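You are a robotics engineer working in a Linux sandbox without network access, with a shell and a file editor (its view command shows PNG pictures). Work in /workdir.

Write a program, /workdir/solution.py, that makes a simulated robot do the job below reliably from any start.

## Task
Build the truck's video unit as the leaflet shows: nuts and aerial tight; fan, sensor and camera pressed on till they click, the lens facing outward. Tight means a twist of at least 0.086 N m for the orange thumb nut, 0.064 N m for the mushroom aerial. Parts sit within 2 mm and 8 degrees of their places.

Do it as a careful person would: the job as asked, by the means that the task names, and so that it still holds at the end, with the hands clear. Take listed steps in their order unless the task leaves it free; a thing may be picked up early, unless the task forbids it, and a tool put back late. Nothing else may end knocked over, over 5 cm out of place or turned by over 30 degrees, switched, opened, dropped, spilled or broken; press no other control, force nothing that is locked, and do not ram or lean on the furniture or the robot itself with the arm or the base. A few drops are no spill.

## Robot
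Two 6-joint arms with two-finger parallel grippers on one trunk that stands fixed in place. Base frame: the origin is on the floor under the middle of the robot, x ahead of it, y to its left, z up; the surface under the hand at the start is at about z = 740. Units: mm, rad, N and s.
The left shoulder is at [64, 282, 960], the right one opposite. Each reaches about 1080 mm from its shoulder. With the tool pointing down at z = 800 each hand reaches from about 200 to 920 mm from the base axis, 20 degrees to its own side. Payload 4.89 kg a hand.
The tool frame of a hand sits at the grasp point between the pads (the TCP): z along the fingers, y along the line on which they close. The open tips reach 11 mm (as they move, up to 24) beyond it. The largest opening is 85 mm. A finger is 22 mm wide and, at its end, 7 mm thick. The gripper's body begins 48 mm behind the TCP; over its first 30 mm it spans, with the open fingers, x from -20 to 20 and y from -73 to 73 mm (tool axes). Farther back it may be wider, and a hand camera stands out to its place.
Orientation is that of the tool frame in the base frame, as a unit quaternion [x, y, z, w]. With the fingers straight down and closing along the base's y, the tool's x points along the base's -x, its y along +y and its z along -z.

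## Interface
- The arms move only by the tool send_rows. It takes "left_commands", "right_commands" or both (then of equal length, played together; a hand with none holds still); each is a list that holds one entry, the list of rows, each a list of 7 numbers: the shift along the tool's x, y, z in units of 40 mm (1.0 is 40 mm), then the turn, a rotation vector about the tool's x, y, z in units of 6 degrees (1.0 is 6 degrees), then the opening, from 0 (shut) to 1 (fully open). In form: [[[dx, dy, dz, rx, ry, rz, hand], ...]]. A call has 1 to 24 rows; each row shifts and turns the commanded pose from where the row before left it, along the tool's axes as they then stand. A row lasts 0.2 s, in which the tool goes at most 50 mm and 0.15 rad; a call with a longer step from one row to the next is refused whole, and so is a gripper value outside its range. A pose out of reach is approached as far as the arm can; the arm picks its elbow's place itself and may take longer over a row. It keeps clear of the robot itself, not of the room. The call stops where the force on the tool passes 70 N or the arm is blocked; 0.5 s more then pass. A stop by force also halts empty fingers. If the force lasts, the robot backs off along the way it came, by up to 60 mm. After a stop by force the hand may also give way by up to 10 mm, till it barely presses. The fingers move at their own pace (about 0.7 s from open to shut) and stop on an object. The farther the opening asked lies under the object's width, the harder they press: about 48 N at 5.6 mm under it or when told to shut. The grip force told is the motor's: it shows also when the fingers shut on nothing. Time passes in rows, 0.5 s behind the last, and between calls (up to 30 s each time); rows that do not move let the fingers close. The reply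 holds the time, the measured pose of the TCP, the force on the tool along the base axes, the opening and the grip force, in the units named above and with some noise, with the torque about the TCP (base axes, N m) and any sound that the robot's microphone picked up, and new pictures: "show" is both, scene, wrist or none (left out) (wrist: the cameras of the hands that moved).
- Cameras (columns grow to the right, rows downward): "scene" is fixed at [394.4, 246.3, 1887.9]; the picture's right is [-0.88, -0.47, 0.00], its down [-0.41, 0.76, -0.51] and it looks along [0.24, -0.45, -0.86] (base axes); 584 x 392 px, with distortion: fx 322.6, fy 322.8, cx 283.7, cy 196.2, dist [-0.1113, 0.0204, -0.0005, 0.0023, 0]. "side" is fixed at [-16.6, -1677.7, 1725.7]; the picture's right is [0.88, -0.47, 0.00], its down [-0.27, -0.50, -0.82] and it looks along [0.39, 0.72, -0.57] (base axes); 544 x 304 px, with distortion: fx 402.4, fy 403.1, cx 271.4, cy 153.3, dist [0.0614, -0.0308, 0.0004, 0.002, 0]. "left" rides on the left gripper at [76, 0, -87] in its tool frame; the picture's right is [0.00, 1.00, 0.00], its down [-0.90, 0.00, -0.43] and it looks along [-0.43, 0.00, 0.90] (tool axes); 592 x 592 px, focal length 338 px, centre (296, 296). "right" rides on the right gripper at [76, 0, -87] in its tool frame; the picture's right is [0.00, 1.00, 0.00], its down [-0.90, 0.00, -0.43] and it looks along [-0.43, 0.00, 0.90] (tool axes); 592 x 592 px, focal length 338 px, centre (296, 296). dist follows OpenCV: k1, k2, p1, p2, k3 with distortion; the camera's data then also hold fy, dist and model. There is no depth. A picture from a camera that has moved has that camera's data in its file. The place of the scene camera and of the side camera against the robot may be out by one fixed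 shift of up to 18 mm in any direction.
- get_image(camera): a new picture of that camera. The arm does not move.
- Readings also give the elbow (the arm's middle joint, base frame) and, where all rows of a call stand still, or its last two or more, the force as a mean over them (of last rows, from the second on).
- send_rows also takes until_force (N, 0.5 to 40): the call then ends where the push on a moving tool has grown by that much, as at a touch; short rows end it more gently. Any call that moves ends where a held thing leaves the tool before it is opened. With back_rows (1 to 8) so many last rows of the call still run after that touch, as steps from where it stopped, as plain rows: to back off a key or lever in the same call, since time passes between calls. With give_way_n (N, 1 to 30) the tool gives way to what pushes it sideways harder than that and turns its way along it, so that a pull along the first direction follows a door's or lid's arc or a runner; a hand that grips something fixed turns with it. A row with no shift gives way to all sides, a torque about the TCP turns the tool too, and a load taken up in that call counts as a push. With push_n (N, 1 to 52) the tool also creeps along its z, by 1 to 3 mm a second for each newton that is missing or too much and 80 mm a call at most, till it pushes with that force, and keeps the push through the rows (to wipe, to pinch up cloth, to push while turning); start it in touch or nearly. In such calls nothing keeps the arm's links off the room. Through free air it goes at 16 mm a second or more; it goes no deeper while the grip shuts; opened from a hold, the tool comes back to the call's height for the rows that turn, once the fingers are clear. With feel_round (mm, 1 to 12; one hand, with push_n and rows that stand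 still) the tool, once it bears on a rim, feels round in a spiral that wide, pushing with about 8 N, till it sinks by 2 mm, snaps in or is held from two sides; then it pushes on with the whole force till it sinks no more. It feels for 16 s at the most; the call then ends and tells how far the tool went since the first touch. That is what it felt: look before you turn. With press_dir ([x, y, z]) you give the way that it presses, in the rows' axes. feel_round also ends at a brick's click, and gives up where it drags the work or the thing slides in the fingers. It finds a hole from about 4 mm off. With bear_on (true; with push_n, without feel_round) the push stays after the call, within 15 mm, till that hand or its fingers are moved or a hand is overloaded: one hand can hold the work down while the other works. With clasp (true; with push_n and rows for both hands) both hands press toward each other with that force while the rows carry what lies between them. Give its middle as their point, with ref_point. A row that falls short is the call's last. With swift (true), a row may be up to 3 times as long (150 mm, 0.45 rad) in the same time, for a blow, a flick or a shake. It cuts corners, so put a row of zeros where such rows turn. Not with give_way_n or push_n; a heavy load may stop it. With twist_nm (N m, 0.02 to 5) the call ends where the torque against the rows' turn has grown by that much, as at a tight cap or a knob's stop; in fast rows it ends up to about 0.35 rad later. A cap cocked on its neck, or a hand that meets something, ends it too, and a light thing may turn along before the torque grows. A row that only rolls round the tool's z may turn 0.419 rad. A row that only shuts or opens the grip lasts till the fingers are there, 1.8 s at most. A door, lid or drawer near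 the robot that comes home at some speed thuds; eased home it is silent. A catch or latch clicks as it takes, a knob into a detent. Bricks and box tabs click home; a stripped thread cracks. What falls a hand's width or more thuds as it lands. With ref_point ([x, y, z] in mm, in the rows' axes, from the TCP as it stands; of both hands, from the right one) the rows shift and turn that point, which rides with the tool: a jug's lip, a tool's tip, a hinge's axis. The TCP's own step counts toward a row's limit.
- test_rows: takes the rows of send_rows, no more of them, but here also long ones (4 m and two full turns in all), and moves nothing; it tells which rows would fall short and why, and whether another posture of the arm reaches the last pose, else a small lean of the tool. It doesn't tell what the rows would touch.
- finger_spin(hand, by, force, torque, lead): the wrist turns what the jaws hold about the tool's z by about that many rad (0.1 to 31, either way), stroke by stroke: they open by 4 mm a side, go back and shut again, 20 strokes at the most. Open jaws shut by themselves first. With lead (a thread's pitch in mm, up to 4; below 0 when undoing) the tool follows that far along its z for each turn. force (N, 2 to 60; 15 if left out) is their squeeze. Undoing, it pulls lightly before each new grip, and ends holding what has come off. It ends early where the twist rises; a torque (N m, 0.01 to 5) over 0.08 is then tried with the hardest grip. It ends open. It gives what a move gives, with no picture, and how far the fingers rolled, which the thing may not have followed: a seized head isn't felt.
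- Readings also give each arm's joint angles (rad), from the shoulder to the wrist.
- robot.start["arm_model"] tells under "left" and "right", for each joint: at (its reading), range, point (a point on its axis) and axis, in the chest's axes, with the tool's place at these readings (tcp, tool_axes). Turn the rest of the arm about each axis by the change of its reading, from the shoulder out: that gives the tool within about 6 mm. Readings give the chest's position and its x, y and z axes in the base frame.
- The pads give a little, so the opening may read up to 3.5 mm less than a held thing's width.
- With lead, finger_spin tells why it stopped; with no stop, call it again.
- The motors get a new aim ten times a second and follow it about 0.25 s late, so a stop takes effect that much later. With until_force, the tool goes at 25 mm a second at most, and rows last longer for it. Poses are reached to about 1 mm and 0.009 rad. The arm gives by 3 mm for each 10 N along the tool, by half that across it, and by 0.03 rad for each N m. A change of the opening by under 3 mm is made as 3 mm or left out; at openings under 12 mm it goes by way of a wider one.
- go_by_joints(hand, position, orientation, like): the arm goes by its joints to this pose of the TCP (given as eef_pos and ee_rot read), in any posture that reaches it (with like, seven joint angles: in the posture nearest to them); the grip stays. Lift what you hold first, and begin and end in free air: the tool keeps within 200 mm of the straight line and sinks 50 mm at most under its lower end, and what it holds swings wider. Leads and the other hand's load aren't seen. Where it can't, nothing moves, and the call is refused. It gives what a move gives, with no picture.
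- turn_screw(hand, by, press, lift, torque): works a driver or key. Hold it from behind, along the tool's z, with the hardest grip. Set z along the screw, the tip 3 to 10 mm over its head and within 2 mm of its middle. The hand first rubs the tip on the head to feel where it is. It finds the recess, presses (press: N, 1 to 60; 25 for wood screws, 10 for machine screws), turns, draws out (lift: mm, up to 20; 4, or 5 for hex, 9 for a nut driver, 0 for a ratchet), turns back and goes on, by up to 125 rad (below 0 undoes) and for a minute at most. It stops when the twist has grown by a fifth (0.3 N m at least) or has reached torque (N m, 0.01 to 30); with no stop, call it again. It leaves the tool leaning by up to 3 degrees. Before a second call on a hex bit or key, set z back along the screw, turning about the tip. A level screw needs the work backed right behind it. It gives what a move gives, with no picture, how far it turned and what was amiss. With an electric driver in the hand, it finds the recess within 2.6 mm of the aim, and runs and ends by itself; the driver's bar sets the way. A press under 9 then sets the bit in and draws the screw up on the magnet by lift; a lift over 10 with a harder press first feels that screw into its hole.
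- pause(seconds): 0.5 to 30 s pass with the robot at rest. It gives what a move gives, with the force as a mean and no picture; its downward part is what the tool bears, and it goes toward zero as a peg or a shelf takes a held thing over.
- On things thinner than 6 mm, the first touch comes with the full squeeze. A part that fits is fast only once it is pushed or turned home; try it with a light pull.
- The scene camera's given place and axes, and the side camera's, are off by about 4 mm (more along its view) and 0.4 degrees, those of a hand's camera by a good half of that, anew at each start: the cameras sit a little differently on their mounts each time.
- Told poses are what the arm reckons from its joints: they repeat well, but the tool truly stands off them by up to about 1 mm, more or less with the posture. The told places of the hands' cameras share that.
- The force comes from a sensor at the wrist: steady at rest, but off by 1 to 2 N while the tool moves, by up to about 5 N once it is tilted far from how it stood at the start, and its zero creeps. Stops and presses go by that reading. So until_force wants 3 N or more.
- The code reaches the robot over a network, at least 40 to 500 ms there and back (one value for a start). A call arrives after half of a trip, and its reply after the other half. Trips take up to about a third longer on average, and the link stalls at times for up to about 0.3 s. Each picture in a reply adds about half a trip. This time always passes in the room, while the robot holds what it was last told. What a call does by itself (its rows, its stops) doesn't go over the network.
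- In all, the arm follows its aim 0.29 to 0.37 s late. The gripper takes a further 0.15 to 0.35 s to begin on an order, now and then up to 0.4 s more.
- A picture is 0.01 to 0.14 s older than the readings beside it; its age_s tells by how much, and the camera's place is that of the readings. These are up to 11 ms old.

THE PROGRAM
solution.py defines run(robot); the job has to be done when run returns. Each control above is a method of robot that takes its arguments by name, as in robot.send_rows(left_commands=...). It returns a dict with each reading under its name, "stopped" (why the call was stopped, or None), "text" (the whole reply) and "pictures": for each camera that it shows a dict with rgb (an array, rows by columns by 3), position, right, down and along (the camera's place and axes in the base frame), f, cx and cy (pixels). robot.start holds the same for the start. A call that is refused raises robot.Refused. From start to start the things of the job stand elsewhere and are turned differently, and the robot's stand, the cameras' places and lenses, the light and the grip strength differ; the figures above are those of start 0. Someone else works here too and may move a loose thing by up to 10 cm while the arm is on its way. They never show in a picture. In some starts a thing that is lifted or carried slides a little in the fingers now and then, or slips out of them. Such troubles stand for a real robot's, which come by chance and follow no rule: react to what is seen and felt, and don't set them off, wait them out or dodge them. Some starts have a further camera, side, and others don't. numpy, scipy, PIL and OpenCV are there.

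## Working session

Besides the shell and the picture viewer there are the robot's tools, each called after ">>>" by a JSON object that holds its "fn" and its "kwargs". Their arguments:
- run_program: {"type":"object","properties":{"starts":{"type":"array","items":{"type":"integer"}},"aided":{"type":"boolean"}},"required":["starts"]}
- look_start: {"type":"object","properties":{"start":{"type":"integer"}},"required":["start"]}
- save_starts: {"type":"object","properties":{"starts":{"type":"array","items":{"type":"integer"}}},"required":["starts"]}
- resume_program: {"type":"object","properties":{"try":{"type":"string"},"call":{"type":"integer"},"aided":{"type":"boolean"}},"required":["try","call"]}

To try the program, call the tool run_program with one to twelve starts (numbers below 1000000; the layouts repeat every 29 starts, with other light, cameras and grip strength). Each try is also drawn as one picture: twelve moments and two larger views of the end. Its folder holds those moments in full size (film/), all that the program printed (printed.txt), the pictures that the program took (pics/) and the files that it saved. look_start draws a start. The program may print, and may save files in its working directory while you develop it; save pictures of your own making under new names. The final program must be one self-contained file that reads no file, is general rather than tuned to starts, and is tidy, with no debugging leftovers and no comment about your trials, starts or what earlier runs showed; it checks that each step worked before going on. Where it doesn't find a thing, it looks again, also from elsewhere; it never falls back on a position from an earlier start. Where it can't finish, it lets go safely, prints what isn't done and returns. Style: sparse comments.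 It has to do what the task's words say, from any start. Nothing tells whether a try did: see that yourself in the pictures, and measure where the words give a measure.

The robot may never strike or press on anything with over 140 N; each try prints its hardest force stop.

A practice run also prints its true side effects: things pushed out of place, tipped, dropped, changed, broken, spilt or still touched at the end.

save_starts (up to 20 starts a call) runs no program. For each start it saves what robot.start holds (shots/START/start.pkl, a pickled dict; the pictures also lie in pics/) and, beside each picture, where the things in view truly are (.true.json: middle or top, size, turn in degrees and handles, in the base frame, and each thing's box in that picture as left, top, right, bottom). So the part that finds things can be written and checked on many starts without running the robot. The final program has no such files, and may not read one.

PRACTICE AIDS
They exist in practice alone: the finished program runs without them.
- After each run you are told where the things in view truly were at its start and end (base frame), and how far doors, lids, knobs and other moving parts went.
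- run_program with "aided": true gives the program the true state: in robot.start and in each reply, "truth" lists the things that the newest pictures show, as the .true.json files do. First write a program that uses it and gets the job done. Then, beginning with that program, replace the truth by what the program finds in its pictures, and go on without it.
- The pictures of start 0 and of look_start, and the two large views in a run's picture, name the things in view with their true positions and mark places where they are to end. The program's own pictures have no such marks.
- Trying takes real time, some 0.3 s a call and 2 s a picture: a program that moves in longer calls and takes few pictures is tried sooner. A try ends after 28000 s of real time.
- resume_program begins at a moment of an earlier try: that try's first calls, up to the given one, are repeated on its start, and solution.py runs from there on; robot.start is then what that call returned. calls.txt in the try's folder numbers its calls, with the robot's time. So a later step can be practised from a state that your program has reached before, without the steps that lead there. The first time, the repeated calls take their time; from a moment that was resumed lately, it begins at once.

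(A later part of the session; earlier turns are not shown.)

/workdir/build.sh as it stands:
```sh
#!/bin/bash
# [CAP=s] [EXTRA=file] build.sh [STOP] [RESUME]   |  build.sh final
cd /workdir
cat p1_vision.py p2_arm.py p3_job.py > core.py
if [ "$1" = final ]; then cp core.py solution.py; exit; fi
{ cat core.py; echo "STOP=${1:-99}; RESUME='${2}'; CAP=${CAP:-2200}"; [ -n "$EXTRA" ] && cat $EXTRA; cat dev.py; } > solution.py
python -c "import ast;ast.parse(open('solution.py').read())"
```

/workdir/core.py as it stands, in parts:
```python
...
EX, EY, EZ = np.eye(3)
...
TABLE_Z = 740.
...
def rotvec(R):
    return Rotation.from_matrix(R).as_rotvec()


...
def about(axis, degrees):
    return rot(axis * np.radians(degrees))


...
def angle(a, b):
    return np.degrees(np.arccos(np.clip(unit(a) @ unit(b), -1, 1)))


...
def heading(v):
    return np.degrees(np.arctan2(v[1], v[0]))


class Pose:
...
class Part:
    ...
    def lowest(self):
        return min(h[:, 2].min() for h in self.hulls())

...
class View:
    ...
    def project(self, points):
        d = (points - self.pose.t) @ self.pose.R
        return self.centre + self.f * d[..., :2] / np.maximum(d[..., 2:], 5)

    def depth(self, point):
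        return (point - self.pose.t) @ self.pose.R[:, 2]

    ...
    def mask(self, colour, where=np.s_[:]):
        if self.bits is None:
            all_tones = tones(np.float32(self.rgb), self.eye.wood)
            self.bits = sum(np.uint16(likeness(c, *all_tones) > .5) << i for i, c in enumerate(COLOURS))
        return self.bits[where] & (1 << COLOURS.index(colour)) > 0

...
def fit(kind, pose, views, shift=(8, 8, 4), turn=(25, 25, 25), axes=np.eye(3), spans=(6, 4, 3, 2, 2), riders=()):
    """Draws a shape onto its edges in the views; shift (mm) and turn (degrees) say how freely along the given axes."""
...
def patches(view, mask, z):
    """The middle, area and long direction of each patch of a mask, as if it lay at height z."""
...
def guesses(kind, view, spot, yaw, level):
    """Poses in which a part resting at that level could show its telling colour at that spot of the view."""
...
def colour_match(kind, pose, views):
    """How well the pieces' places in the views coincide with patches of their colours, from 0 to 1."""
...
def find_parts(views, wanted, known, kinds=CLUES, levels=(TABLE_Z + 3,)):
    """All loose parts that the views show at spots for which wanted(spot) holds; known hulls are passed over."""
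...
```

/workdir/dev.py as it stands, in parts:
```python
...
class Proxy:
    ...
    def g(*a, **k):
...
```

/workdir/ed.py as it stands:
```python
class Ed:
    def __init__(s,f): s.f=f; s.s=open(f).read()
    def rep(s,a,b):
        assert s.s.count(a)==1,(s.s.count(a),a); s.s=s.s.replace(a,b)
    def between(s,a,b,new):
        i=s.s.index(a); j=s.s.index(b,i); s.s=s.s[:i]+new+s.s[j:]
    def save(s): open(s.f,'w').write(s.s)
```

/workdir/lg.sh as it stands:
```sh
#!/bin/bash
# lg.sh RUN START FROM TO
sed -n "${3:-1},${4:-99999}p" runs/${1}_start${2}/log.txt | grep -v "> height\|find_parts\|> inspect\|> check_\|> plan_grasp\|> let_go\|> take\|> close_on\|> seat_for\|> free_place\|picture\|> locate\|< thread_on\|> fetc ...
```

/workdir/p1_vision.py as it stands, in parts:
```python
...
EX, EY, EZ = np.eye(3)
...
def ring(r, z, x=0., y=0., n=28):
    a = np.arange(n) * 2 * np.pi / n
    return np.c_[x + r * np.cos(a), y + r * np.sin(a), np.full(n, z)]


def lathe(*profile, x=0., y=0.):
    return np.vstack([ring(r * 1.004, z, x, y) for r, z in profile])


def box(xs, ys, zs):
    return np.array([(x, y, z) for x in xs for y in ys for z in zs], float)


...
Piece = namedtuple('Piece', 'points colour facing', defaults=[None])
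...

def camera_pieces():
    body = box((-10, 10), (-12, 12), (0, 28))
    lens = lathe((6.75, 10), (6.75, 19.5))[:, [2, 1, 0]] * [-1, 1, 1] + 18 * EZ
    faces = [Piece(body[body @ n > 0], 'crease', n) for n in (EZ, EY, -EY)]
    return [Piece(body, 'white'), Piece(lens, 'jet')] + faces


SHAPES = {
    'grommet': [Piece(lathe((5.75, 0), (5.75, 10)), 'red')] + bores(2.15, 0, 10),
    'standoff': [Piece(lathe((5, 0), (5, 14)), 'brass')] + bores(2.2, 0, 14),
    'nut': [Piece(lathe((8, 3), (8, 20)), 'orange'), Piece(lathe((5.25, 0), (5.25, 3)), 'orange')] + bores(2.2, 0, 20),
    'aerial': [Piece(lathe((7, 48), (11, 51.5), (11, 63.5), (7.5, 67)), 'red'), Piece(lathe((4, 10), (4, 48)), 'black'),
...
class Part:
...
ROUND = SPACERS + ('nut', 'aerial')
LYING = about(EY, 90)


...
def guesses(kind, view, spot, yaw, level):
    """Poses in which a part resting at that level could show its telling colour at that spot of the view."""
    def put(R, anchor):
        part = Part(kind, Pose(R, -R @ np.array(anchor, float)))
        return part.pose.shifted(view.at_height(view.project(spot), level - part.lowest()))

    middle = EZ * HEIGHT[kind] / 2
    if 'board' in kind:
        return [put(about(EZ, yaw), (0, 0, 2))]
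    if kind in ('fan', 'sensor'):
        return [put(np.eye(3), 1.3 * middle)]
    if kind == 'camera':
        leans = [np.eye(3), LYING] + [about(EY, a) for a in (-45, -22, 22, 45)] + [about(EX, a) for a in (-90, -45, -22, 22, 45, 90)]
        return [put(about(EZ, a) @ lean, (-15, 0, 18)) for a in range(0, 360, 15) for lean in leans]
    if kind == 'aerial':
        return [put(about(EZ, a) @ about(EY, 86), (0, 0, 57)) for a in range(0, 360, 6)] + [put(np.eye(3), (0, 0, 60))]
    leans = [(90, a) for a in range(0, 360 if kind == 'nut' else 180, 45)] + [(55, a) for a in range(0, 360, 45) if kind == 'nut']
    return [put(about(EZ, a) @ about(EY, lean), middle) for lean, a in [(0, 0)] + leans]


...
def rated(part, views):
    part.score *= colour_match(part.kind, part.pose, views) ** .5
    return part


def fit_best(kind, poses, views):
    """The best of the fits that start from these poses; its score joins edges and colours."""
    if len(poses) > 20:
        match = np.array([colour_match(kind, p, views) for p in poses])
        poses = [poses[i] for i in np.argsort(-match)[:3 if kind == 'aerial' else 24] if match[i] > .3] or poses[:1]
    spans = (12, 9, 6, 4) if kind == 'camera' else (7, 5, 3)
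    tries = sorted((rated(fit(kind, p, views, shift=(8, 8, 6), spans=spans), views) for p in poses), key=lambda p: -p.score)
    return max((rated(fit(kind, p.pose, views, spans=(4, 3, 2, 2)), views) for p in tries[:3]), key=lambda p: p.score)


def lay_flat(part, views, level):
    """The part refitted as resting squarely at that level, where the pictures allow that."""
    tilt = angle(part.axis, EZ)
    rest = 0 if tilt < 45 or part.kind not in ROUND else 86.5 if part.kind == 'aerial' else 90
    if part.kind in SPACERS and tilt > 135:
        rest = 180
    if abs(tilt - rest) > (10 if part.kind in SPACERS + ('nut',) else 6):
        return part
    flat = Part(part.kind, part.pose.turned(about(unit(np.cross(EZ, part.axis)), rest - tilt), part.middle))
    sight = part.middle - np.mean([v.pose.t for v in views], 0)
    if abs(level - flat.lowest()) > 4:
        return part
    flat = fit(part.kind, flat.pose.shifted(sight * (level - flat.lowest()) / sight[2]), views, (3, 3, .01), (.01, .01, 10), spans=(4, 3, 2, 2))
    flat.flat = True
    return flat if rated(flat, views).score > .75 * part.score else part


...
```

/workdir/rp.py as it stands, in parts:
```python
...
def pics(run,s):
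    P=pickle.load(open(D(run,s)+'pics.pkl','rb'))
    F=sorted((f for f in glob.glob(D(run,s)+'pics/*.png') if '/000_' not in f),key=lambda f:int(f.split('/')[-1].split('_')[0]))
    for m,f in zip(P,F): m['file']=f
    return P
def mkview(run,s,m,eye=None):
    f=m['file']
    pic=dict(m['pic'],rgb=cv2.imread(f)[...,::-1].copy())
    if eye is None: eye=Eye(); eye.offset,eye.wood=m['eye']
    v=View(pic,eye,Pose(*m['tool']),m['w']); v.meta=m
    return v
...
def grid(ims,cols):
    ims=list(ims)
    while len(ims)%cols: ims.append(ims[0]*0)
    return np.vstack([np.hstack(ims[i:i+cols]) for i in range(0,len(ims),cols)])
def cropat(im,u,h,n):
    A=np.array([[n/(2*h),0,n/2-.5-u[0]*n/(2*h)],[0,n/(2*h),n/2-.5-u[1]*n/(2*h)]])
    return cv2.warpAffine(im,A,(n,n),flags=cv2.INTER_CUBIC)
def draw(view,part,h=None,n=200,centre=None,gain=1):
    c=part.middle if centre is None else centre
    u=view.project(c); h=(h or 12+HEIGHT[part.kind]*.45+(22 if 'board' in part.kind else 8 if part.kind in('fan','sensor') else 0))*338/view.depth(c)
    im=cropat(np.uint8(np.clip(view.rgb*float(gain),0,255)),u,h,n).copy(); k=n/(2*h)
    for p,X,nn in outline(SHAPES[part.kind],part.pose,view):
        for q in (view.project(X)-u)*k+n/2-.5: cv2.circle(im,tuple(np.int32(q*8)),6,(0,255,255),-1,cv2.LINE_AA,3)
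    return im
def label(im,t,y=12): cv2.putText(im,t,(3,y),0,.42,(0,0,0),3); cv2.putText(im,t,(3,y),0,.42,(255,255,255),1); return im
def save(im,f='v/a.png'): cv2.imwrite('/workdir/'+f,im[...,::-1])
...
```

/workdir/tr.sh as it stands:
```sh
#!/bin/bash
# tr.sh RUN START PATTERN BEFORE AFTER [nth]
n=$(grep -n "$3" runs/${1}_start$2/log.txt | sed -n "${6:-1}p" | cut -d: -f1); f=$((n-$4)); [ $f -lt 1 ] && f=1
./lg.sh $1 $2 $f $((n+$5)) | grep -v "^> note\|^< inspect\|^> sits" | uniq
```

```bash
cd /workdir && ./build.sh 99 && ./tr.sh 012 20 "no way to take" 22 12 | cut -c1-330; ./tr.sh 012 3 "met something over the camera" 22 40 | cut -c1-300
```

```text
#550 t1103.5 right=1 -> [717.2, 55.0, 831.5] F[-0.3, -0.5, 1.1] w0.0 
#551 t1104.4 right=1 -> [717.2, 56.3, 832.5] F[-0.8, -0.8, 0.4] w0.0 
#552 t1106.2 right=3 until_force=5 -> [717.4, 56.5, 826.9] F[-0.3, -0.2, 1.7] w0.0 stopped in row 3 (right hand): TOUCH
#553 t1108.5 right=8 push_n=30 -> [717.4, 57.0, 825.1] F[-6.3, -2.9, 30.3] w0.0 T[-0.01, 0.02, -0.02] heard: snap
CHECKPOINT call 553 step 13 t1108 cpu 23
> install [13]
#554 t1109.7 right=2 -> [717.6, 56.5, 898.1] F[-0.4, -0.3, 0.5] w0.0 
#555 t1113.4 right=14 -> [433.8, -431.7, 1050.2] F[-0.4, -0.1, 0.6] w0.0 
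#556 t1114.4 right=1 -> [430.6, -430.4, 1050.6] F[-0.4, -0.4, 0.3] w0.0 
#557 t1117.1 left=9 -> [739.8, 309.9, 847.1] F[-0.6, 0.0, 1.0] w84.8 
#560 t1119.6 left=2 -> [671.7, 280.6, 847.0] F[-0.5, -0.6, 0.7] w84.8 
< note [<camera 672.3 313.3 758.2 ax[-0. 0.35 0.94] s0.40 low739.6>, <camera 672.0 315.0 755.4 ax[-0.21 0.26 0.94] s0.18 low738.7>]
< locate <camera 672.3 313.3 758.2 ax[-0. 0.35 0.94] s0.40 low739.6> truth [676.0, 315.0, 758.0] tilt 20 yaw -147.0
!!! TROUBLE there is no way to take the camera
> recover []
#563 t1124.8 left=1 -> [672.1, 280.4, 847.1] F[-0.5, 0.0, 0.5] w84.8 
CHECKPOINT call 563 step 13 t1125 cpu 26
> install [13]
#564 t1126.5 left=5 -> [727.7, 274.6, 847.3] F[-0.8, -0.3, 0.4] w84.8 
#567 t1129.0 left=2 -> [654.0, 289.7, 847.5] F[-0.3, 0.0, 0.5] w84.8 
CHECKPOINT call 504 step 13 t969 cpu 21
> install [13]
#505 t970.0 left=1 -> [715.3, 54.6, 832.2] F[0.3, -0.3, -1.4] w0.0 
#506 t971.3 left=3 -> [660.6, 163.5, 845.7] F[0.1, -0.5, -0.4] w85.3 
#509 t973.5 left=2 -> [592.5, 133.1, 845.7] F[0.1, -0.6, -1.5] w85.3 
< note [<camera 596.1 165.5 759.0 ax[-0.33 -0. 0.94] s0.41 low740.7>]
< locate <camera 596.1 165.5 759.0 ax[-0.33 -0. 0.94] s0.41 low740.7> truth [593.0, 169.0, 758.0] tilt 20 yaw -63.0
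< plan_grasp G(P(590.8 165.5 774.0|z[ 0.33 0. -0.94] h118) w24 cost3.3 risk0.0)
#512 t978.1 left=10 -> [590.6, 165.0, 848.2] F[-0.2, -1.0, -1.1] w30.7 
#513 t978.9 left=1 -> [589.8, 165.0, 812.2] F[-0.6, -0.8, -1.2] w30.7 
#514 t979.8 left=1 -> [590.9, 165.8, 813.5] F[-0.5, -0.9, -1.3] w30.7 
#515 t982.0 left=14 until_force=4 -> [590.9, 165.1, 796.4] F[-0.8, -1.3, -0.6] w30.7 stopped in row 8: TOUCH
!!! TROUBLE the fingers met something over the camera
> recover []
#516 t983.2 left=3 -> [590.6, 165.5, 848.6] F[-0.5, -0.5, -1.7] w30.7 
CHECKPOINT call 516 step 13 t983 cpu 21
> install [13]
#517 t985.1 left=6 -> [650.8, 127.1, 846.5] F[0.4, 0.0, -0.7] w85.3 
#520 t987.3 left=2 -> [578.7, 142.0, 847.1] F[0.6, -0.3, -1.1] w85.3 
< note [<camera 595.8 165.4 758.7 ax[-0.33 0. 0.95] s0.40 low740.5>]
< locate <camera 595.8 165.4 758.7 ax[-0.33 0. 0.95] s0.40 low740.5> truth [593.0, 169.0, 758.0] tilt 20 yaw -62.0
< plan_grasp G(P(588.3 169.7 773.6|z[ 0.32 -0.01 -0.95] h-149) w29.5 cost8.7 risk0.0)
#523 t991.8 left=10 -> [587.7, 170.2, 844.1] F[-0.7, -1.7, -1.3] w36.9 
#524 t992.6 left=1 -> [588.3, 170.1, 811.7] F[-0.1, -0.6, -0.4] w36.9 
#525 t995.9 left=13 until_force=4 -> [588.0, 170.6, 773.1] F[-0.8, -0.4, -0.7] w36.9 
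#526 t997.3 left=1 -> [588.0, 170.6, 773.2] F[-0.7, -0.5, -0.4] w29.9 
< close_on <camera -0.0 -4.8 16.2 ax[ 0.01 0. -1. ] s0.00 low2.1>
> put_aside []
< free_place P(686.1 185.6 746.5|z[-0. -0. 1.] h-60)
> set_down [P(686.1 185.6 746.5|z[-0. -0. 1.] h-60)]
#527 t998.6 left=3 -> [587.4, 170.7, 843.0] F[-0.3, -0.6, -1.2] w29.9 
#528 t1000.0 left=3 -> [683.9, 190.9, 839.3] F[0.0, -0.3, -0.8] w29.9 
< check_hold <camera -0.6 -4.2 16.3 ax[ 0.01 -0. -1. ] s0.37 low2.1>
#531 t1002.5 left=3 -> [683.1, 189.9, 788.4] F[0.1, 0.2, -1.0] w29.9 
#532 t1004.4 left=7 until_force=3 -> [683.5, 190.1, 776.6] F[0.4, -0.5, -0.4] w29.9 stopped in row 7: TOUCH
#533 t1006.0 left=1 -> [683.5, 190.1, 776.6] F[0.5, -0.6, -0.4] w36.4 
< set_down <camera 685.9 186.6 760.5 ax[0. 0. 1.] s1.00 low746.4>
#534 t1007.3 left=3 -> [683.2, 189.8, 834.6] F[0.6, 0.1, -1.5] w36.4 
```

```bash
cd /workdir && n=$(grep -n "CHECKPOINT.*step 13" runs/012_start16/log.txt | head -1 | cut -d: -f1); ./lg.sh 012 16 $n $((n+110)) | grep -v "^> note\|^< inspect\|^> sits" | cut -c1-260
```

```text
CHECKPOINT call 547 step 13 t1176 cpu 22
> install [13]
#548 t1177.7 left=2 -> [764.5, 60.2, 830.2] F[-0.3, -0.2, -0.5] w0.0 
#549 t1180.6 left=6 -> [817.1, 321.2, 842.4] F[-0.1, -0.5, -0.2] w85.3 
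#552 t1183.8 left=2 -> [749.2, 291.6, 842.4] F[-0.6, -0.7, -0.8] w85.3 
< note [<camera 750.6 318.7 753.2 ax[-0.02 -1. 0. ] s0.21 low742.2>]
< locate <camera 750.6 318.7 753.2 ax[-0.02 -1. 0. ] s0.21 low742.2> truth [749.0, 316.0, 761.0] tilt 47 yaw 90.0
< plan_grasp G(P(749.1 310.3 768.6|z[ 0.08 0.61 -0.79] h93) w24 cost20.4 risk0.0)
#555 t1191.3 left=16 -> [749.3, 310.6, 835.8] F[-0.2, -1.4, 0.4] w31.6 
#556 t1192.3 left=1 -> [749.1, 309.9, 801.2] F[-0.1, -1.3, 1.0] w31.6 
#557 t1193.4 left=1 -> [749.2, 310.6, 806.0] F[-0.3, -1.0, 0.7] w31.6 
#558 t1196.9 left=13 until_force=4 -> [749.6, 311.2, 770.4] F[-0.1, -1.1, 0.2] w31.6 
#559 t1198.4 left=1 -> [749.6, 311.1, 770.5] F[0.1, -1.3, 0.8] w24.1 
< close_on <camera -4.5 -0.0 18.3 ax[-0.79 0. -0.61] s0.00 low-3.7>
> put_aside []
< free_place P(749.6 254.5 746.1|z[0. 0. 1.] h30)
> set_down [P(749.6 254.5 746.1|z[0. 0. 1.] h30)]
#560 t1199.9 left=3 -> [749.9, 311.3, 840.7] F[-0.1, -1.3, -0.5] w24.1 
#561 t1205.0 left=21 -> [735.0, 246.7, 835.2] F[-0.7, -0.4, 0.6] w24.1 
< check_hold <camera -4.2 0.9 17.9 ax[-0.89 -0. -0.46] s0.23 low-4.4>
#564 t1208.2 left=3 -> [735.3, 245.3, 778.4] F[-0.9, -1.5, 0.8] w24.1 
#565 t1209.5 left=7 until_force=3 -> [734.9, 245.7, 777.4] F[0.0, 0.3, 3.7] w24.1 stopped in row 3: TOUCH
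#566 t1211.0 left=1 -> [735.1, 245.5, 777.5] F[-0.4, -0.7, 2.9] w31.3 
< set_down <camera 749.8 255.4 760.1 ax[0.01 0.01 1. ] s1.00 low745.9>
#567 t1212.5 left=3 -> [734.6, 245.6, 849.6] F[-0.8, -0.6, 0.5] w31.3 
#568 t1215.7 left=12 -> [817.5, 254.6, 847.1] F[-1.2, -0.2, -0.2] w85.3 
#571 t1218.7 left=2 -> [749.4, 225.0, 846.2] F[0.2, -0.3, -0.7] w85.3 
< note [<camera 743.3 254.0 760.1 ax[-0. -0. 1.] s0.36 low746.1>]
< locate <camera 743.3 254.0 760.1 ax[-0. -0. 1.] s0.36 low746.1> truth [739.0, 250.0, 760.0] tilt 180 yaw 32.0
< plan_grasp G(P(743.3 254.0 776.0|z[-0. 0. -1.] h-148) w24 cost0.5 risk0.0)
#574 t1223.4 left=4 -> [743.6, 253.7, 833.5] F[-0.7, -0.8, -0.5] w31.3 
#575 t1224.7 left=1 -> [743.4, 254.4, 803.1] F[-0.7, -0.5, -0.8] w31.3 
#576 t1227.5 left=10 until_force=4 -> [743.6, 254.5, 776.3] F[-0.6, -0.7, -0.3] w31.3 
#577 t1229.0 left=1 -> [743.6, 254.5, 776.5] F[-0.8, -0.9, 0.1] w24.1 
< close_on <camera 0.6 -0.0 16.4 ax[-0.01 0. -1. ] s0.00 low2.4>
> thread_on [Step('camera', -58, 0, 0, 1.3, 5, 8)]
< seat_for [P(-58.0 0.0 1.3|z[0. 0. 1.] h0), 0]
#578 t1230.5 left=3 -> [742.9, 254.2, 840.6] F[0.0, -0.6, -0.8] w24.1 
#579 t1234.4 left=15 -> [763.2, 20.3, 839.1] F[-0.5, -0.3, -0.6] w24.1 
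< check_hold <camera 2.2 0.2 16.4 ax[-0.05 -0. -1. ] s0.22 low1.9>
< check_mount P(764.5 59.5 751.1|z[0. 0. 1.] h-90) yaw -90.10 True
#582 t1237.7 left=3 -> [764.6, 116.3, 839.3] F[-0.2, -0.1, -0.6] w24.1 
#583 t1238.8 left=1 -> [764.6, 116.0, 797.3] F[0.0, -0.6, -0.5] w24.1 
#585 t1242.4 left=6 until_force=8 -> [764.6, 116.3, 789.5] F[0.0, 0.0, 0.1] w24.1 stopped in row 6: TOUCH
< height 7.89
< height 7.89
#586 t1244.5 left=6 push_n=12 -> [764.7, 116.2, 789.4] F[-3.6, 0.8, 12.2] w24.1 T[0.04, 0.02, 0.06] 
< height 7.79
< height 7.79
#587 t1261.5 left=2 push_n=8 feel_round=4 -> [765.3, 115.2, 789.6] F[-0.6, 3.1, 7.2] w24.1 T[0.09, 0.01, 0.01] the left tool went since the first touch: [0.4, -0.9, 0.0]
< height 7.99
#588 t1263.2 left=4 -> [763.9, 113.9, 792.5] F[-0.3, -0.7, -0.9] w24.1 
< seat_for [P(-58.0 0.0 1.3|z[0. 0. 1.] h0), 0]
#590 t1265.8 left=2 -> [764.3, 114.9, 839.6] F[-0.9, -0.9, -1.2] w24.1 
#591 t1267.9 left=2 -> [764.2, 25.7, 840.9] F[-0.6, -0.1, -0.4] w24.1 
< check_hold <camera 2.0 0.4 16.4 ax[-0.05 -0. -1. ] s0.21 low1.9>
< check_mount P(764.9 58.6 751.1|z[0. 0. 1.] h-90) yaw -90.15 True
#594 t1271.0 left=2 -> [763.4, 115.9, 840.1] F[-0.3, -0.3, -0.6] w24.1 
#595 t1273.0 left=1 -> [763.6, 114.7, 797.5] F[-0.5, -0.2, -1.1] w24.1 
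#596 t1274.0 left=1 -> [763.6, 114.8, 797.6] F[-0.2, -0.3, -1.2] w24.1 
#597 t1275.1 left=1 -> [764.3, 115.5, 797.6] F[-0.4, 0.1, -1.2] w24.1 
#599 t1278.8 left=6 until_force=8 -> [764.8, 115.3, 790.0] F[-0.1, -0.6, 0.4] w24.1 stopped in row 6: TOUCH
< height 8.39
< height 8.39
#600 t1280.8 left=6 push_n=12 -> [764.9, 115.2, 789.9] F[-4.0, 0.7, 11.6] w24.1 T[0.07, -0.02, 0.06] 
< height 8.29
< height 8.29
#601 t1297.9 left=2 push_n=8 feel_round=4 -> [764.9, 115.4, 790.0] F[-1.6, -0.8, 7.3] w24.1 T[0.02, -0.17, 0.05] the left tool went since the first touch: [0.0, 0.2, 0.1]
< height 8.38
#602 t1299.6 left=4 -> [763.8, 116.4, 792.5] F[-0.2, -0.1, -0.6] w24.1 
```

```bash
cd /workdir && cat > c1.py <<'E'
from rp import *
ims=[]
for s,ns in ((16,(551,554,570,573)),(20,(559,562)),(3,(508,511))):
    P=pics('012',s)
    for m in P:
        if m['n'] in ns:
            v=mkview('012',s,m)
            t=[t for t in m['truth'] if t['name']=='white camera'][0]
            u=v.project(np.array(t['centre']))
            ims.append(label(cropat(v.rgb,u,34*338/v.depth(np.array(t['centre'])),340),'%d %d'%(s,m['n'])))
            print(s,m['n'],t)
save(grid(ims,4))
E
python c1.py
```

```text
16 551 {'name': 'white camera', 'centre': [749.0, 316.0, 761.0], 'size': [30.0, 24.0, 28.0], 'yaw': 90.0, 'tilt': 47, 'foot_top_z': [740.0, 781.0]}
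16 554 {'name': 'white camera', 'centre': [749.0, 316.0, 761.0], 'size': [30.0, 24.0, 28.0], 'yaw': 90.0, 'tilt': 47, 'foot_top_z': [740.0, 781.0]}
16 570 {'name': 'white camera', 'centre': [739.0, 250.0, 760.0], 'size': [30.0, 24.0, 28.0], 'yaw': 32.0, 'tilt': 180, 'foot_top_z': [746.0, 774.0]}
16 573 {'name': 'white camera', 'centre': [739.0, 250.0, 760.0], 'size': [30.0, 24.0, 28.0], 'yaw': 32.0, 'tilt': 180, 'foot_top_z': [746.0, 774.0]}
20 559 {'name': 'white camera', 'centre': [676.0, 315.0, 758.0], 'size': [30.0, 24.0, 28.0], 'yaw': -147.0, 'tilt': 20, 'foot_top_z': [738.0, 777.0]}
20 562 {'name': 'white camera', 'centre': [676.0, 315.0, 758.0], 'size': [30.0, 24.0, 28.0], 'yaw': -147.0, 'tilt': 20, 'foot_top_z': [738.0, 777.0]}
3 508 {'name': 'white camera', 'centre': [593.0, 169.0, 758.0], 'size': [30.0, 24.0, 28.0], 'yaw': -63.0, 'tilt': 20, 'foot_top_z': [738.0, 777.0]}
3 511 {'name': 'white camera', 'centre': [593.0, 169.0, 758.0], 'size': [30.0, 24.0, 28.0], 'yaw': -63.0, 'tilt': 20, 'foot_top_z': [738.0, 777.0]}
```

View /workdir/v/a.png

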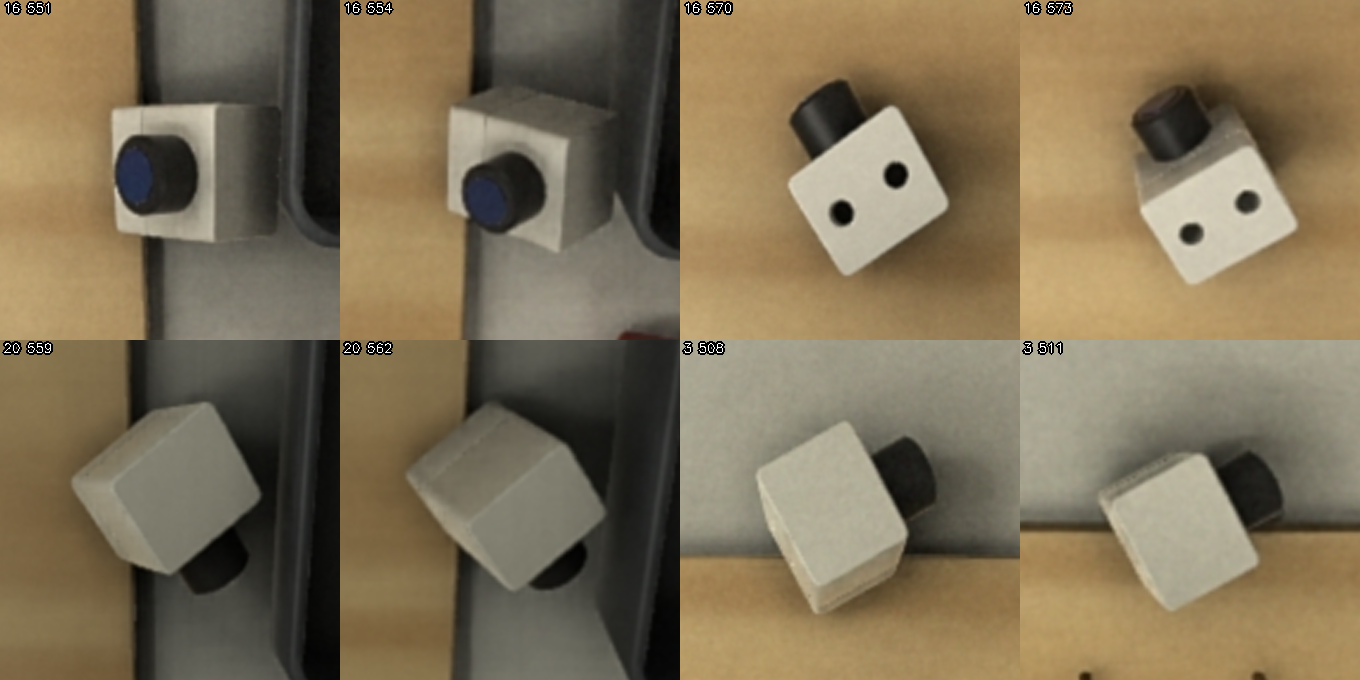

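```bash
cd /workdir && cat ds.py dv.py | head -80; cat > cams.py <<'E'
from rp import *
import pickle
def sets(name='white camera'):
    out=[]
    for d in sorted(glob.glob('runs/01[0-9]_start*')):
        run,s=d.split('/')[1].split('_start'); s=int(s)
        try: P=pics(run,s)
        except Exception as e: continue
        seen=set()
        for a,b in zip(P,P[1:]):
            if a['ctx'][-1:]==['inspect'] and b['ctx'][-1:]==['inspect'] and b['n']-a['n']<=4 and 'file' in b and a.get('truth'):
                t=[t for t in a['truth'] if t['name']==name]
                if not t: continue
                t=t[0]
                if np.hypot(*(np.array(t['centre'])-b['tool'][1])[:2])<60 and a['mount'] and np.hypot(*(np.array(t['centre'])-a['mount'][1])[:2])>70:
                    key=(tuple(t['centre']),t['tilt'])
                    if sum(k==key for k,_ in seen)>=3: continue
                    seen.add((key,a['n'])); out.append((run,s,a,b,t))
    return out
if __name__=='__main__':
    S=sets()
    for run,s,a,b,t in S: print(run,s,a['n'],t['centre'],t['tilt'],t['yaw'])
E
python cams.py
```

```text
import pickle,cv2,glob,numpy as np
def load(s,run='007'):
    d=pickle.load(open(f'/workdir/runs/{run}_start{s}/data.pkl','rb'))
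    for v in d['data']: v['pic']['rgb']=cv2.imdecode(v['pic'].pop('png'),1)
    return d
S=[0,3,6,12,13,16,19,20,21,26]
def proj(p,X):
    d=np.asarray(X,float)-p['position']; z=d@p['along']
    return np.stack([p['cx']+p['f']*(d@p['right'])/z,p['cy']+p['f']*(d@p['down'])/z],-1),z
def cropat(im,u,h,n):
    A=np.array([[n/(2*h),0,n/2-.5-u[0]*n/(2*h)],[0,n/(2*h),n/2-.5-u[1]*n/(2*h)]])
    return cv2.warpAffine(im,A,(n,n),flags=cv2.INTER_CUBIC)
def grid(ims,cols):
    ims=list(ims)
    while len(ims)%cols: ims.append(ims[0]*0)
    return np.vstack([np.hstack(ims[i:i+cols]) for i in range(0,len(ims),cols)])
def partviews(d,name,xy):
    return [v for v in d['data'] if v['tag']=='part:%s:%d,%d'%(name,xy[0],xy[1])]
def find(d,key):
    return [t for t in d['start_truth'] if key in t['name']]
from ds import *
import p1_vision as V
from p1_vision import *
CAL=pickle.load(open('cal.pkl','rb'))
NAME={'red grommet':'grommet','brass standoff':'standoff','orange thumb nut':'nut','mushroom aerial':'aerial','green power board':'green board','purple transmitter board':'purple board','round fan':'fan','yellow position sensor':'sensor','white camera':'camera'}
def getviews(s):
    d=load(s); eyes={}
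    for side in('left','right'):
        e=Eye(); e.offset=np.array(CAL[(s,side)][2]); eyes[side]=e
    for v in d['data']: v['view']=View(v['pic'],eyes[v['side']],Pose(v['R'],v['p']),v['w'])
    for side in eyes:
        c=CAL[(s,side)][0]; out=[]
        P=np.array([[x,y,746] for x in np.r_[-90:-50:4,50:90:4] for y in range(-100,100,4)])+[c[0],c[1],0]
        for v in d['data']:
            if v['side']==side and v['tag']=='calib':
                u=v['view'].project(P); ok=v['view'].sees(u)
                out.append(np.array(tones(v['view'].sample(u[None])[0],np.zeros(3))).T[ok])
        eyes[side].wood=np.float32(np.median(np.vstack(out),0))
    return d
def draw(view,part,h=None,n=200,centre=None):
    c=part.middle if centre is None else centre
    u=view.project(c); h=(h or 12+HEIGHT[part.kind]*.45+(22 if 'board' in part.kind else 8 if part.kind in('fan','sensor') else 0))*338/view.depth(c)
    im=cropat(view.rgb,u,h,n).copy(); k=n/(2*h)
    for p,X,nn in outline(SHAPES[part.kind],part.pose,view):
        for q in (view.project(X)-u)*k+n/2-.5: cv2.circle(im,tuple(np.int32(q*8)),6,(0,255,255),-1,cv2.LINE_AA,3)
    return im
010 0 1011 [719.0, 280.0, 760.0] 0 127.0
010 12 76 [635.0, 176.0, 754.0] 0 105.0
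010 12 1023 [635.0, 176.0, 754.0] 0 105.0
010 13 64 [750.0, 47.0, 760.0] 0 88.0
010 13 226 [750.0, 46.0, 760.0] 0 88.0
010 13 1039 [749.0, 46.0, 760.0] 0 88.0
010 19 201 [783.0, 270.0, 760.0] 0 -109.0
010 19 980 [781.0, 269.0, 760.0] 0 -109.0
010 26 116 [729.0, 241.0, 760.0] 0 -48.0
010 26 1146 [723.0, 237.0, 760.0] 0 -48.0
010 3 64 [595.0, 169.0, 758.0] 23 -62.0
010 3 962 [531.0, 193.0, 754.0] 0 -58.0
011 0 558 [727.0, 285.0, 760.0] 0 126.0
011 13 64 [750.0, 47.0, 760.0] 0 88.0
011 13 195 [750.0, 47.0, 760.0] 0 88.0
011 13 533 [749.0, 46.0, 760.0] 0 88.0
011 21 508 [897.0, 212.0, 754.0] 0 81.0
011 26 111 [729.0, 241.0, 760.0] 0 -48.0
011 26 498 [729.0, 241.0, 760.0] 0 -48.0
012 12 76 [635.0, 176.0, 754.0] 0 105.0
012 16 551 [749.0, 316.0, 761.0] 47 90.0
012 16 570 [739.0, 250.0, 760.0] 180 32.0
012 16 628 [735.0, 200.0, 760.0] 180 -90.0
012 16 693 [811.0, 197.0, 760.0] 180 -90.0
012 16 753 [795.0, 216.0, 760.0] 180 -90.0
012 16 819 [845.0, 242.0, 760.0] 180 -90.0
012 16 876 [800.0, 212.0, 760.0] 180 -90.0
012 16 934 [831.0, 243.0, 760.0] 180 -90.0
012 19 131 [771.0, 193.0, 760.0] 0 -108.0
012 19 410 [770.0, 192.0, 760.0] 0 -108.0
012 19 523 [771.0, 191.0, 760.0] 0 -108.0
012 20 559 [676.0, 315.0, 758.0] 20 -147.0
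012 20 566 [676.0, 315.0, 758.0] 20 -147.0
012 20 573 [676.0, 315.0, 758.0] 20 -147.0
012 25 610 [823.0, 167.0, 760.0] 0 -160.0
012 3 64 [595.0, 169.0, 758.0] 23 -62.0
012 3 508 [593.0, 169.0, 758.0] 20 -63.0
012 3 519 [593.0, 169.0, 758.0] 20 -62.0
012 3 537 [683.0, 189.0, 760.0] 0 -61.0
012 6 585 [494.0, 195.0, 758.0] 19 170.0
012 7 522 [457.0, 155.0, 760.0] 0 97.0
```

```bash
cd /workdir && cat > c2.py <<'E'
from cams import *
import time,sys
S=sets(); ims=[]
for run,s,a,b,t in S:
    if sys.argv[1:] and str(s) not in sys.argv[1:]: continue
    V=[mkview(run,s,m) for m in (a,b)]
    c=np.array(t['centre']); t0=time.time()
    F=find_parts(V,lambda p:np.hypot(*(p-c)[:2])<45,[],['camera'])
    o=' '.join('[s%.2f tilt%.0f yaw%.0f d%s low%.1f]'%(p.score,angle(p.axis,EZ),heading(p.pose.R[:,0]),np.round(p.pose([-4.75,0,14])-c,1),p.lowest()) for p in F)
    print(run,s,a['n'],t['tilt'],t['yaw'],o,'%.1fs'%(time.time()-t0))
    if F and t['tilt']>0: ims+=[label(draw(v,F[0],28,220),'%d %d'%(s,a['n'])) for v in V]
save(grid(ims[:24],6))
E
python c2.py
```

```text
010 0 1011 0 127.0 [s0.44 tilt1 yaw127 d[0.9 1.7 0.8] low746.6] 0.9s
010 12 76 0 105.0 [s0.33 tilt0 yaw104 d[0.3 0.3 0.3] low740.2] 0.5s
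010 12 1023 0 105.0 [s0.35 tilt0 yaw105 d[ 0.2  0.1 -0.2] low739.7] 0.5s
010 13 64 0 88.0  0.0s
010 13 226 0 88.0  0.0s
010 13 1039 0 88.0 [s0.41 tilt2 yaw88 d[ 0.6 -0.1 -0.8] low744.6] 0.5s
010 19 201 0 -109.0 [s0.35 tilt1 yaw-109 d[ 0.9 -1.1  0.6] low746.4] 0.5s
010 19 980 0 -109.0 [s0.45 tilt1 yaw-109 d[ 1.4 -0.8  0.4] low746.2] 0.5s
010 26 116 0 -48.0 [s0.36 tilt1 yaw-47 d[ 1.3 -0.3 -0.7] low745.2] 0.5s
010 26 1146 0 -48.0 [s0.43 tilt1 yaw-48 d[0.9 1.  0.1] low745.7] 0.5s
010 3 64 23 -62.0  0.5s
010 3 962 0 -58.0 [s0.40 tilt2 yaw-58 d[-0.1  0.7  1.1] low740.6] 0.5s
011 0 558 0 126.0 [s0.43 tilt1 yaw126 d[0.9 1.9 1.5] low747.3] 0.6s
011 13 64 0 88.0  0.0s
011 13 195 0 88.0  0.0s
011 13 533 0 88.0 [s0.42 tilt0 yaw88 d[-1.5 -0.5  0.5] low746.4] 0.5s
011 21 508 0 81.0 [s0.37 tilt1 yaw82 d[ 0.  -1.4 -0.1] low739.7] 0.5s
011 26 111 0 -48.0 [s0.36 tilt0 yaw-47 d[ 1.1 -0.4 -0.4] low745.5] 0.5s
011 26 498 0 -48.0 [s0.42 tilt1 yaw-48 d[ 1.5  0.7 -0.1] low745.5] 0.5s
012 12 76 0 105.0 [s0.30 tilt1 yaw104 d[ 0.3  0.4 -0.6] low739.4] 0.5s
012 16 551 47 90.0 [s0.21 tilt90 yaw-3 d[ 1.2  2.8 -3. ] low742.2] 0.9s
012 16 570 180 32.0 [s0.38 tilt4 yaw32 d[ 0.8  2.  -0.1] low745.4] 0.5s
012 16 628 180 -90.0 [s0.35 tilt2 yaw-90 d[-0.1  1.1  0.9] low746.4] 0.5s
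012 16 693 180 -90.0 [s0.38 tilt1 yaw-90 d[-0.7  0.9  0.4] low746.0] 0.5s
012 16 753 180 -90.0 [s0.39 tilt0 yaw-90 d[0.1 0.4 0.8] low746.7] 0.5s
012 16 819 180 -90.0 [s0.34 tilt2 yaw-90 d[-0.2  1.4  0.5] low745.9] 0.6s
012 16 876 180 -90.0 [s0.37 tilt1 yaw-90 d[-0.3  1.3  0.9] low746.6] 0.5s
012 16 934 180 -90.0 [s0.39 tilt1 yaw-90 d[0.4 0.6 0.6] low746.3] 0.5s
012 19 131 0 -108.0 [s0.38 tilt1 yaw-108 d[ 0.8 -1.2  0.2] low746.1] 0.5s
012 19 410 0 -108.0 [s0.31 tilt1 yaw-107 d[ 0.4 -1.1  0.6] low746.3] 0.5s
012 19 523 0 -108.0 [s0.45 tilt1 yaw-108 d[ 0.3 -0.6  1. ] low746.9] 0.5s
012 20 559 20 -147.0 [s0.40 tilt20 yaw-146 d[ 0.1  0.9 -0.8] low739.6] [s0.18 tilt19 yaw-55 d[-6.6  3.6 -4.1] low738.7] 2.9s
012 20 566 20 -147.0 [s0.42 tilt20 yaw-147 d[ 0.1  0.9 -0.7] low739.7] [s0.21 tilt20 yaw-53 d[-6.5  2.7 -4. ] low738.7] 1.9s
012 20 573 20 -147.0 [s0.43 tilt20 yaw-146 d[ 0.2  1.1 -0.2] low740.3] [s0.21 tilt29 yaw-53 d[-6.3  1.9 -4.2] low738.4] 2.0s
012 25 610 0 -160.0 [s0.47 tilt0 yaw-160 d[ 0.3 -1.4  0.1] low746.1] 0.5s
012 3 64 23 -62.0 [s0.39 tilt22 yaw-62 d[ 0.9  1.  -0.3] low739.8] 0.5s
012 3 508 20 -63.0 [s0.41 tilt19 yaw-62 d[0.9 0.7 0.2] low740.7] 0.5s
012 3 519 20 -62.0 [s0.40 tilt19 yaw-62 d[ 0.6  0.6 -0. ] low740.5] 0.5s
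012 3 537 0 -61.0 [s0.44 tilt1 yaw-61 d[0.8 1.  0.5] low746.2] 0.5s
012 6 585 19 170.0 [s0.40 tilt17 yaw170 d[0.6 0.7 0.1] low740.3] 0.5s
012 7 522 0 97.0 [s0.41 tilt1 yaw97 d[-0.1  0.8 -0.6] low745.3] 0.5s
```

```bash
cd /workdir && cat > c3.py <<'E'
from cams import *
S=[x for x in sets() if x[1]==16 and x[2]['n']==551][0]
run,s,a,b,t=S
V=[mkview(run,s,m) for m in (a,b)]
c=np.array(t['centre'])
R=about(EZ,90)@about(EY,47); true=Pose(R,c-R@[-4.75,0,14])
p=fit('camera',true,V,spans=(6,4,3,2,2)); print('true fit',p.score,angle(p.axis,EZ),p.pose([-4.75,0,14])-c,colour_match('camera',p.pose,V))
for v in V:
  for spot,area,yaw in patches(v,v.mask('jet')&(v.hidden==0),TABLE_Z+21):
    if np.hypot(*(spot-c)[:2])<40:
        G=guesses('camera',v,spot,yaw,TABLE_Z+3); m=np.array([colour_match('camera',g,V) for g in G]); e=np.array([np.degrees(np.linalg.norm(rotvec(g.R@R.T))) for g in G])
        o=np.argsort(-m); print(spot,area,'best match',m[o[:5]],e[o[:5]],'nearest guess',e.min(),m[e.argmin()],list(o).index(e.argmin()),G[e.argmin()].t-true.t)
ims=[draw(v,p,32,300) for v in V]+[cropat(np.uint8(np.dstack([v.mask('jet'),v.mask('white'),v.mask('black')]))*255,v.project(c),32*338/v.depth(c),300) for v in V]
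save(grid(ims,4))
E
python c3.py
```

```text
true fit 0.3589836652222912 48.18169340385603 [ 0.63  1.81 -1.04] 0.6169254425228697
[764.96 312.49 761.  ] 11.841806976124644 best match [0.52 0.51 0.51 0.51 0.51] [ 94.36  54.45  51.04  61.84 121.16] nearest guess 2.000000000000006 0.37106336900037395 82 [14.4   2.17  2.09]
[749.81 315.29 761.  ] 138.86178143974394 best match [0.67 0.65 0.65 0.65 0.65] [180.    64.55  86.64  78.47 111.  ] nearest guess 2.000000000000006 0.5448065154254216 67 [0.35 4.77 2.09]
[749.82 336.59 761.  ] 23.250200206413865 best match [0.5  0.5  0.5  0.49 0.49] [107.07 121.56 121.63 134.81 112.13] nearest guess 2.000000000000006 0.16605769961852967 225 [ 0.36 24.54  2.09]
[730.89 312.35 761.  ] 31.200987089425325 best match [0.55 0.53 0.53 0.53 0.52] [94.36 99.15 91.25 55.3  49.21] nearest guess 2.000000000000006 0.42018342353396054 57 [-17.21   2.04   2.09]
[751.83 317.34 761.  ] 114.32680136244744 best match [0.66 0.65 0.65 0.64 0.64] [88.92 98.34 74.84 78.47 64.55] nearest guess 2.000000000000006 0.4839484851967904 109 [-2.72  4.53  2.09]
[745.29 338.4  761.  ] 60.70592217333615 best match [0.48 0.48 0.48 0.47 0.47] [168.   178.59 103.59 157.52 150.73] nearest guess 2.000000000000006 0.14515931204032562 220 [-8.79 24.07  2.09]
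[729.46 309.75 761.  ] 20.793035990558565 best match [0.55 0.54 0.53 0.53 0.52] [94.36 99.15 49.21 47.   64.17] nearest guess 2.000000000000006 0.40302671485936314 60 [-23.47  -2.51   2.09]
```

View /workdir/v/a.png

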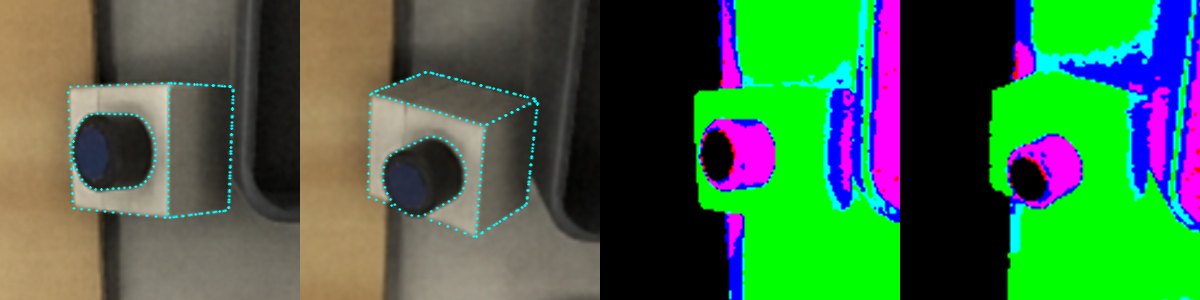

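```bash
cd /workdir && python - <<'E'
from ed import Ed
e=Ed('p1_vision.py')
e.between("def camera_pieces():","SHAPES = {",'''def camera_pieces():
    def forward(points):
        return points[:, [2, 1, 0]] * [-1, 1, 1] + 18 * EZ

    body = box((-10, 10), (-12, 12), (0, 28))
    faces = [Piece(body[(body - 14 * EZ) @ n > 0], 'crease', n) for n in (EZ, -EZ, EY, -EY)]
    holes = [Piece(ring(2.3, 0, 0, y), 'hole', -EZ) for y in (-6, 6)]
    return [Piece(body, 'white'), Piece(forward(lathe((6.75, 10), (6.75, 19.5))), 'jet'), Piece(forward(ring(4.8, 19.5)), 'crease', -EX)] + faces + holes


''')
e.rep('''        leans = [np.eye(3), LYING] + [about(EY, a) for a in (-45, -22, 22, 45)] + [about(EX, a) for a in (-90, -45, -22, 22, 45, 90)]
''','''        leans = [about(EY, a) for a in (-45, -22, 0, 22, 45, 68, 90, 158, 180)] + [about(EX, a) for a in (-90, -45, -22, 22, 45, 90)]
''')
e.between('''    if len(poses) > 20:''','''def lay_flat''','''    if len(poses) > 20:
        match = np.array([colour_match(kind, p, views) for p in poses])
        poses = [poses[i] for i in np.argsort(-match)[:3 if kind == 'aerial' else 160] if match[i] > .3] or poses[:1]
    rounds = [(160, (12, 8)), (24, (9, 6, 4))] if kind == 'camera' else [(24, (7, 5, 3))]
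    tries = [Part(kind, p) for p in poses]
    for count, spans in rounds + [(3, (4, 3, 2, 2))]:
        tries = sorted((rated(fit(kind, p.pose, views, (8, 8, 6), spans=spans), views) for p in tries[:count]), key=lambda p: -p.score)
    return tries[0]


''')
e.rep("LYING = about(EY, 90)\n","")
e.save()
E
grep -n LYING p*.py; ./build.sh 99; python c2.py 3 6 12 16 20
```

```text
010 12 76 0 105.0 [s0.33 tilt0 yaw104 d[0.3 0.3 0.3] low740.2] 1.5s
010 12 1023 0 105.0 [s0.35 tilt0 yaw105 d[ 0.3  0.1 -0.2] low739.7] 1.6s
010 3 64 23 -62.0 [s0.19 tilt22 yaw-61 d[ 1.2  0.9 -0.6] low739.5] 1.6s
010 3 962 0 -58.0 [s0.40 tilt2 yaw-58 d[-0.1  0.7  1.1] low740.6] 1.7s
012 12 76 0 105.0 [s0.30 tilt1 yaw104 d[ 0.3  0.4 -0.6] low739.4] 1.6s
012 16 551 47 90.0 [s0.26 tilt48 yaw90 d[ 0.6  1.7 -0.9] low739.7] 1.7s
012 16 570 180 32.0 [s0.43 tilt179 yaw32 d[-0.   1.4  0.7] low746.4] 1.3s
012 16 628 180 -90.0 [s0.44 tilt178 yaw-90 d[-0.3  1.1  0.9] low746.4] 1.6s
012 16 693 180 -90.0 [s0.47 tilt179 yaw-90 d[-0.8  1.   0.4] low746.0] 1.6s
012 16 753 180 -90.0 [s0.47 tilt180 yaw-90 d[0.  0.5 0.8] low746.7] 1.6s
012 16 819 180 -90.0 [s0.41 tilt178 yaw-90 d[-0.5  1.4  0.5] low746.0] 1.6s
012 16 876 180 -90.0 [s0.46 tilt179 yaw-90 d[-0.4  1.3  0.9] low746.6] 1.6s
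012 16 934 180 -90.0 [s0.46 tilt179 yaw-90 d[0.3 0.6 0.6] low746.4] 1.6s
012 20 559 20 -147.0 [s0.40 tilt20 yaw-146 d[ 0.1  0.9 -0.8] low739.6] [s0.20 tilt28 yaw-55 d[-5.8  2.1 -3.6] low739.4] 9.4s
012 20 566 20 -147.0 [s0.42 tilt20 yaw-147 d[ 0.1  0.9 -0.7] low739.7] [s0.21 tilt17 yaw-53 d[-7.   3.3 -3.7] low739.1] 6.0s
012 20 573 20 -147.0 [s0.43 tilt20 yaw-146 d[ 0.2  1.1 -0.2] low740.2] [s0.21 tilt29 yaw-53 d[-6.3  1.9 -4.3] low738.3] 5.9s
012 3 64 23 -62.0 [s0.39 tilt22 yaw-62 d[ 0.9  1.  -0.3] low739.8] 1.5s
012 3 508 20 -63.0 [s0.41 tilt19 yaw-62 d[0.9 0.7 0.2] low740.6] 1.5s
012 3 519 20 -62.0 [s0.40 tilt19 yaw-62 d[ 0.6  0.6 -0. ] low740.5] 1.5s
012 3 537 0 -61.0 [s0.44 tilt1 yaw-61 d[0.8 1.  0.5] low746.2] 1.5s
012 6 585 19 170.0 [s0.40 tilt17 yaw170 d[0.6 0.7 0.1] low740.3] 1.5s
```

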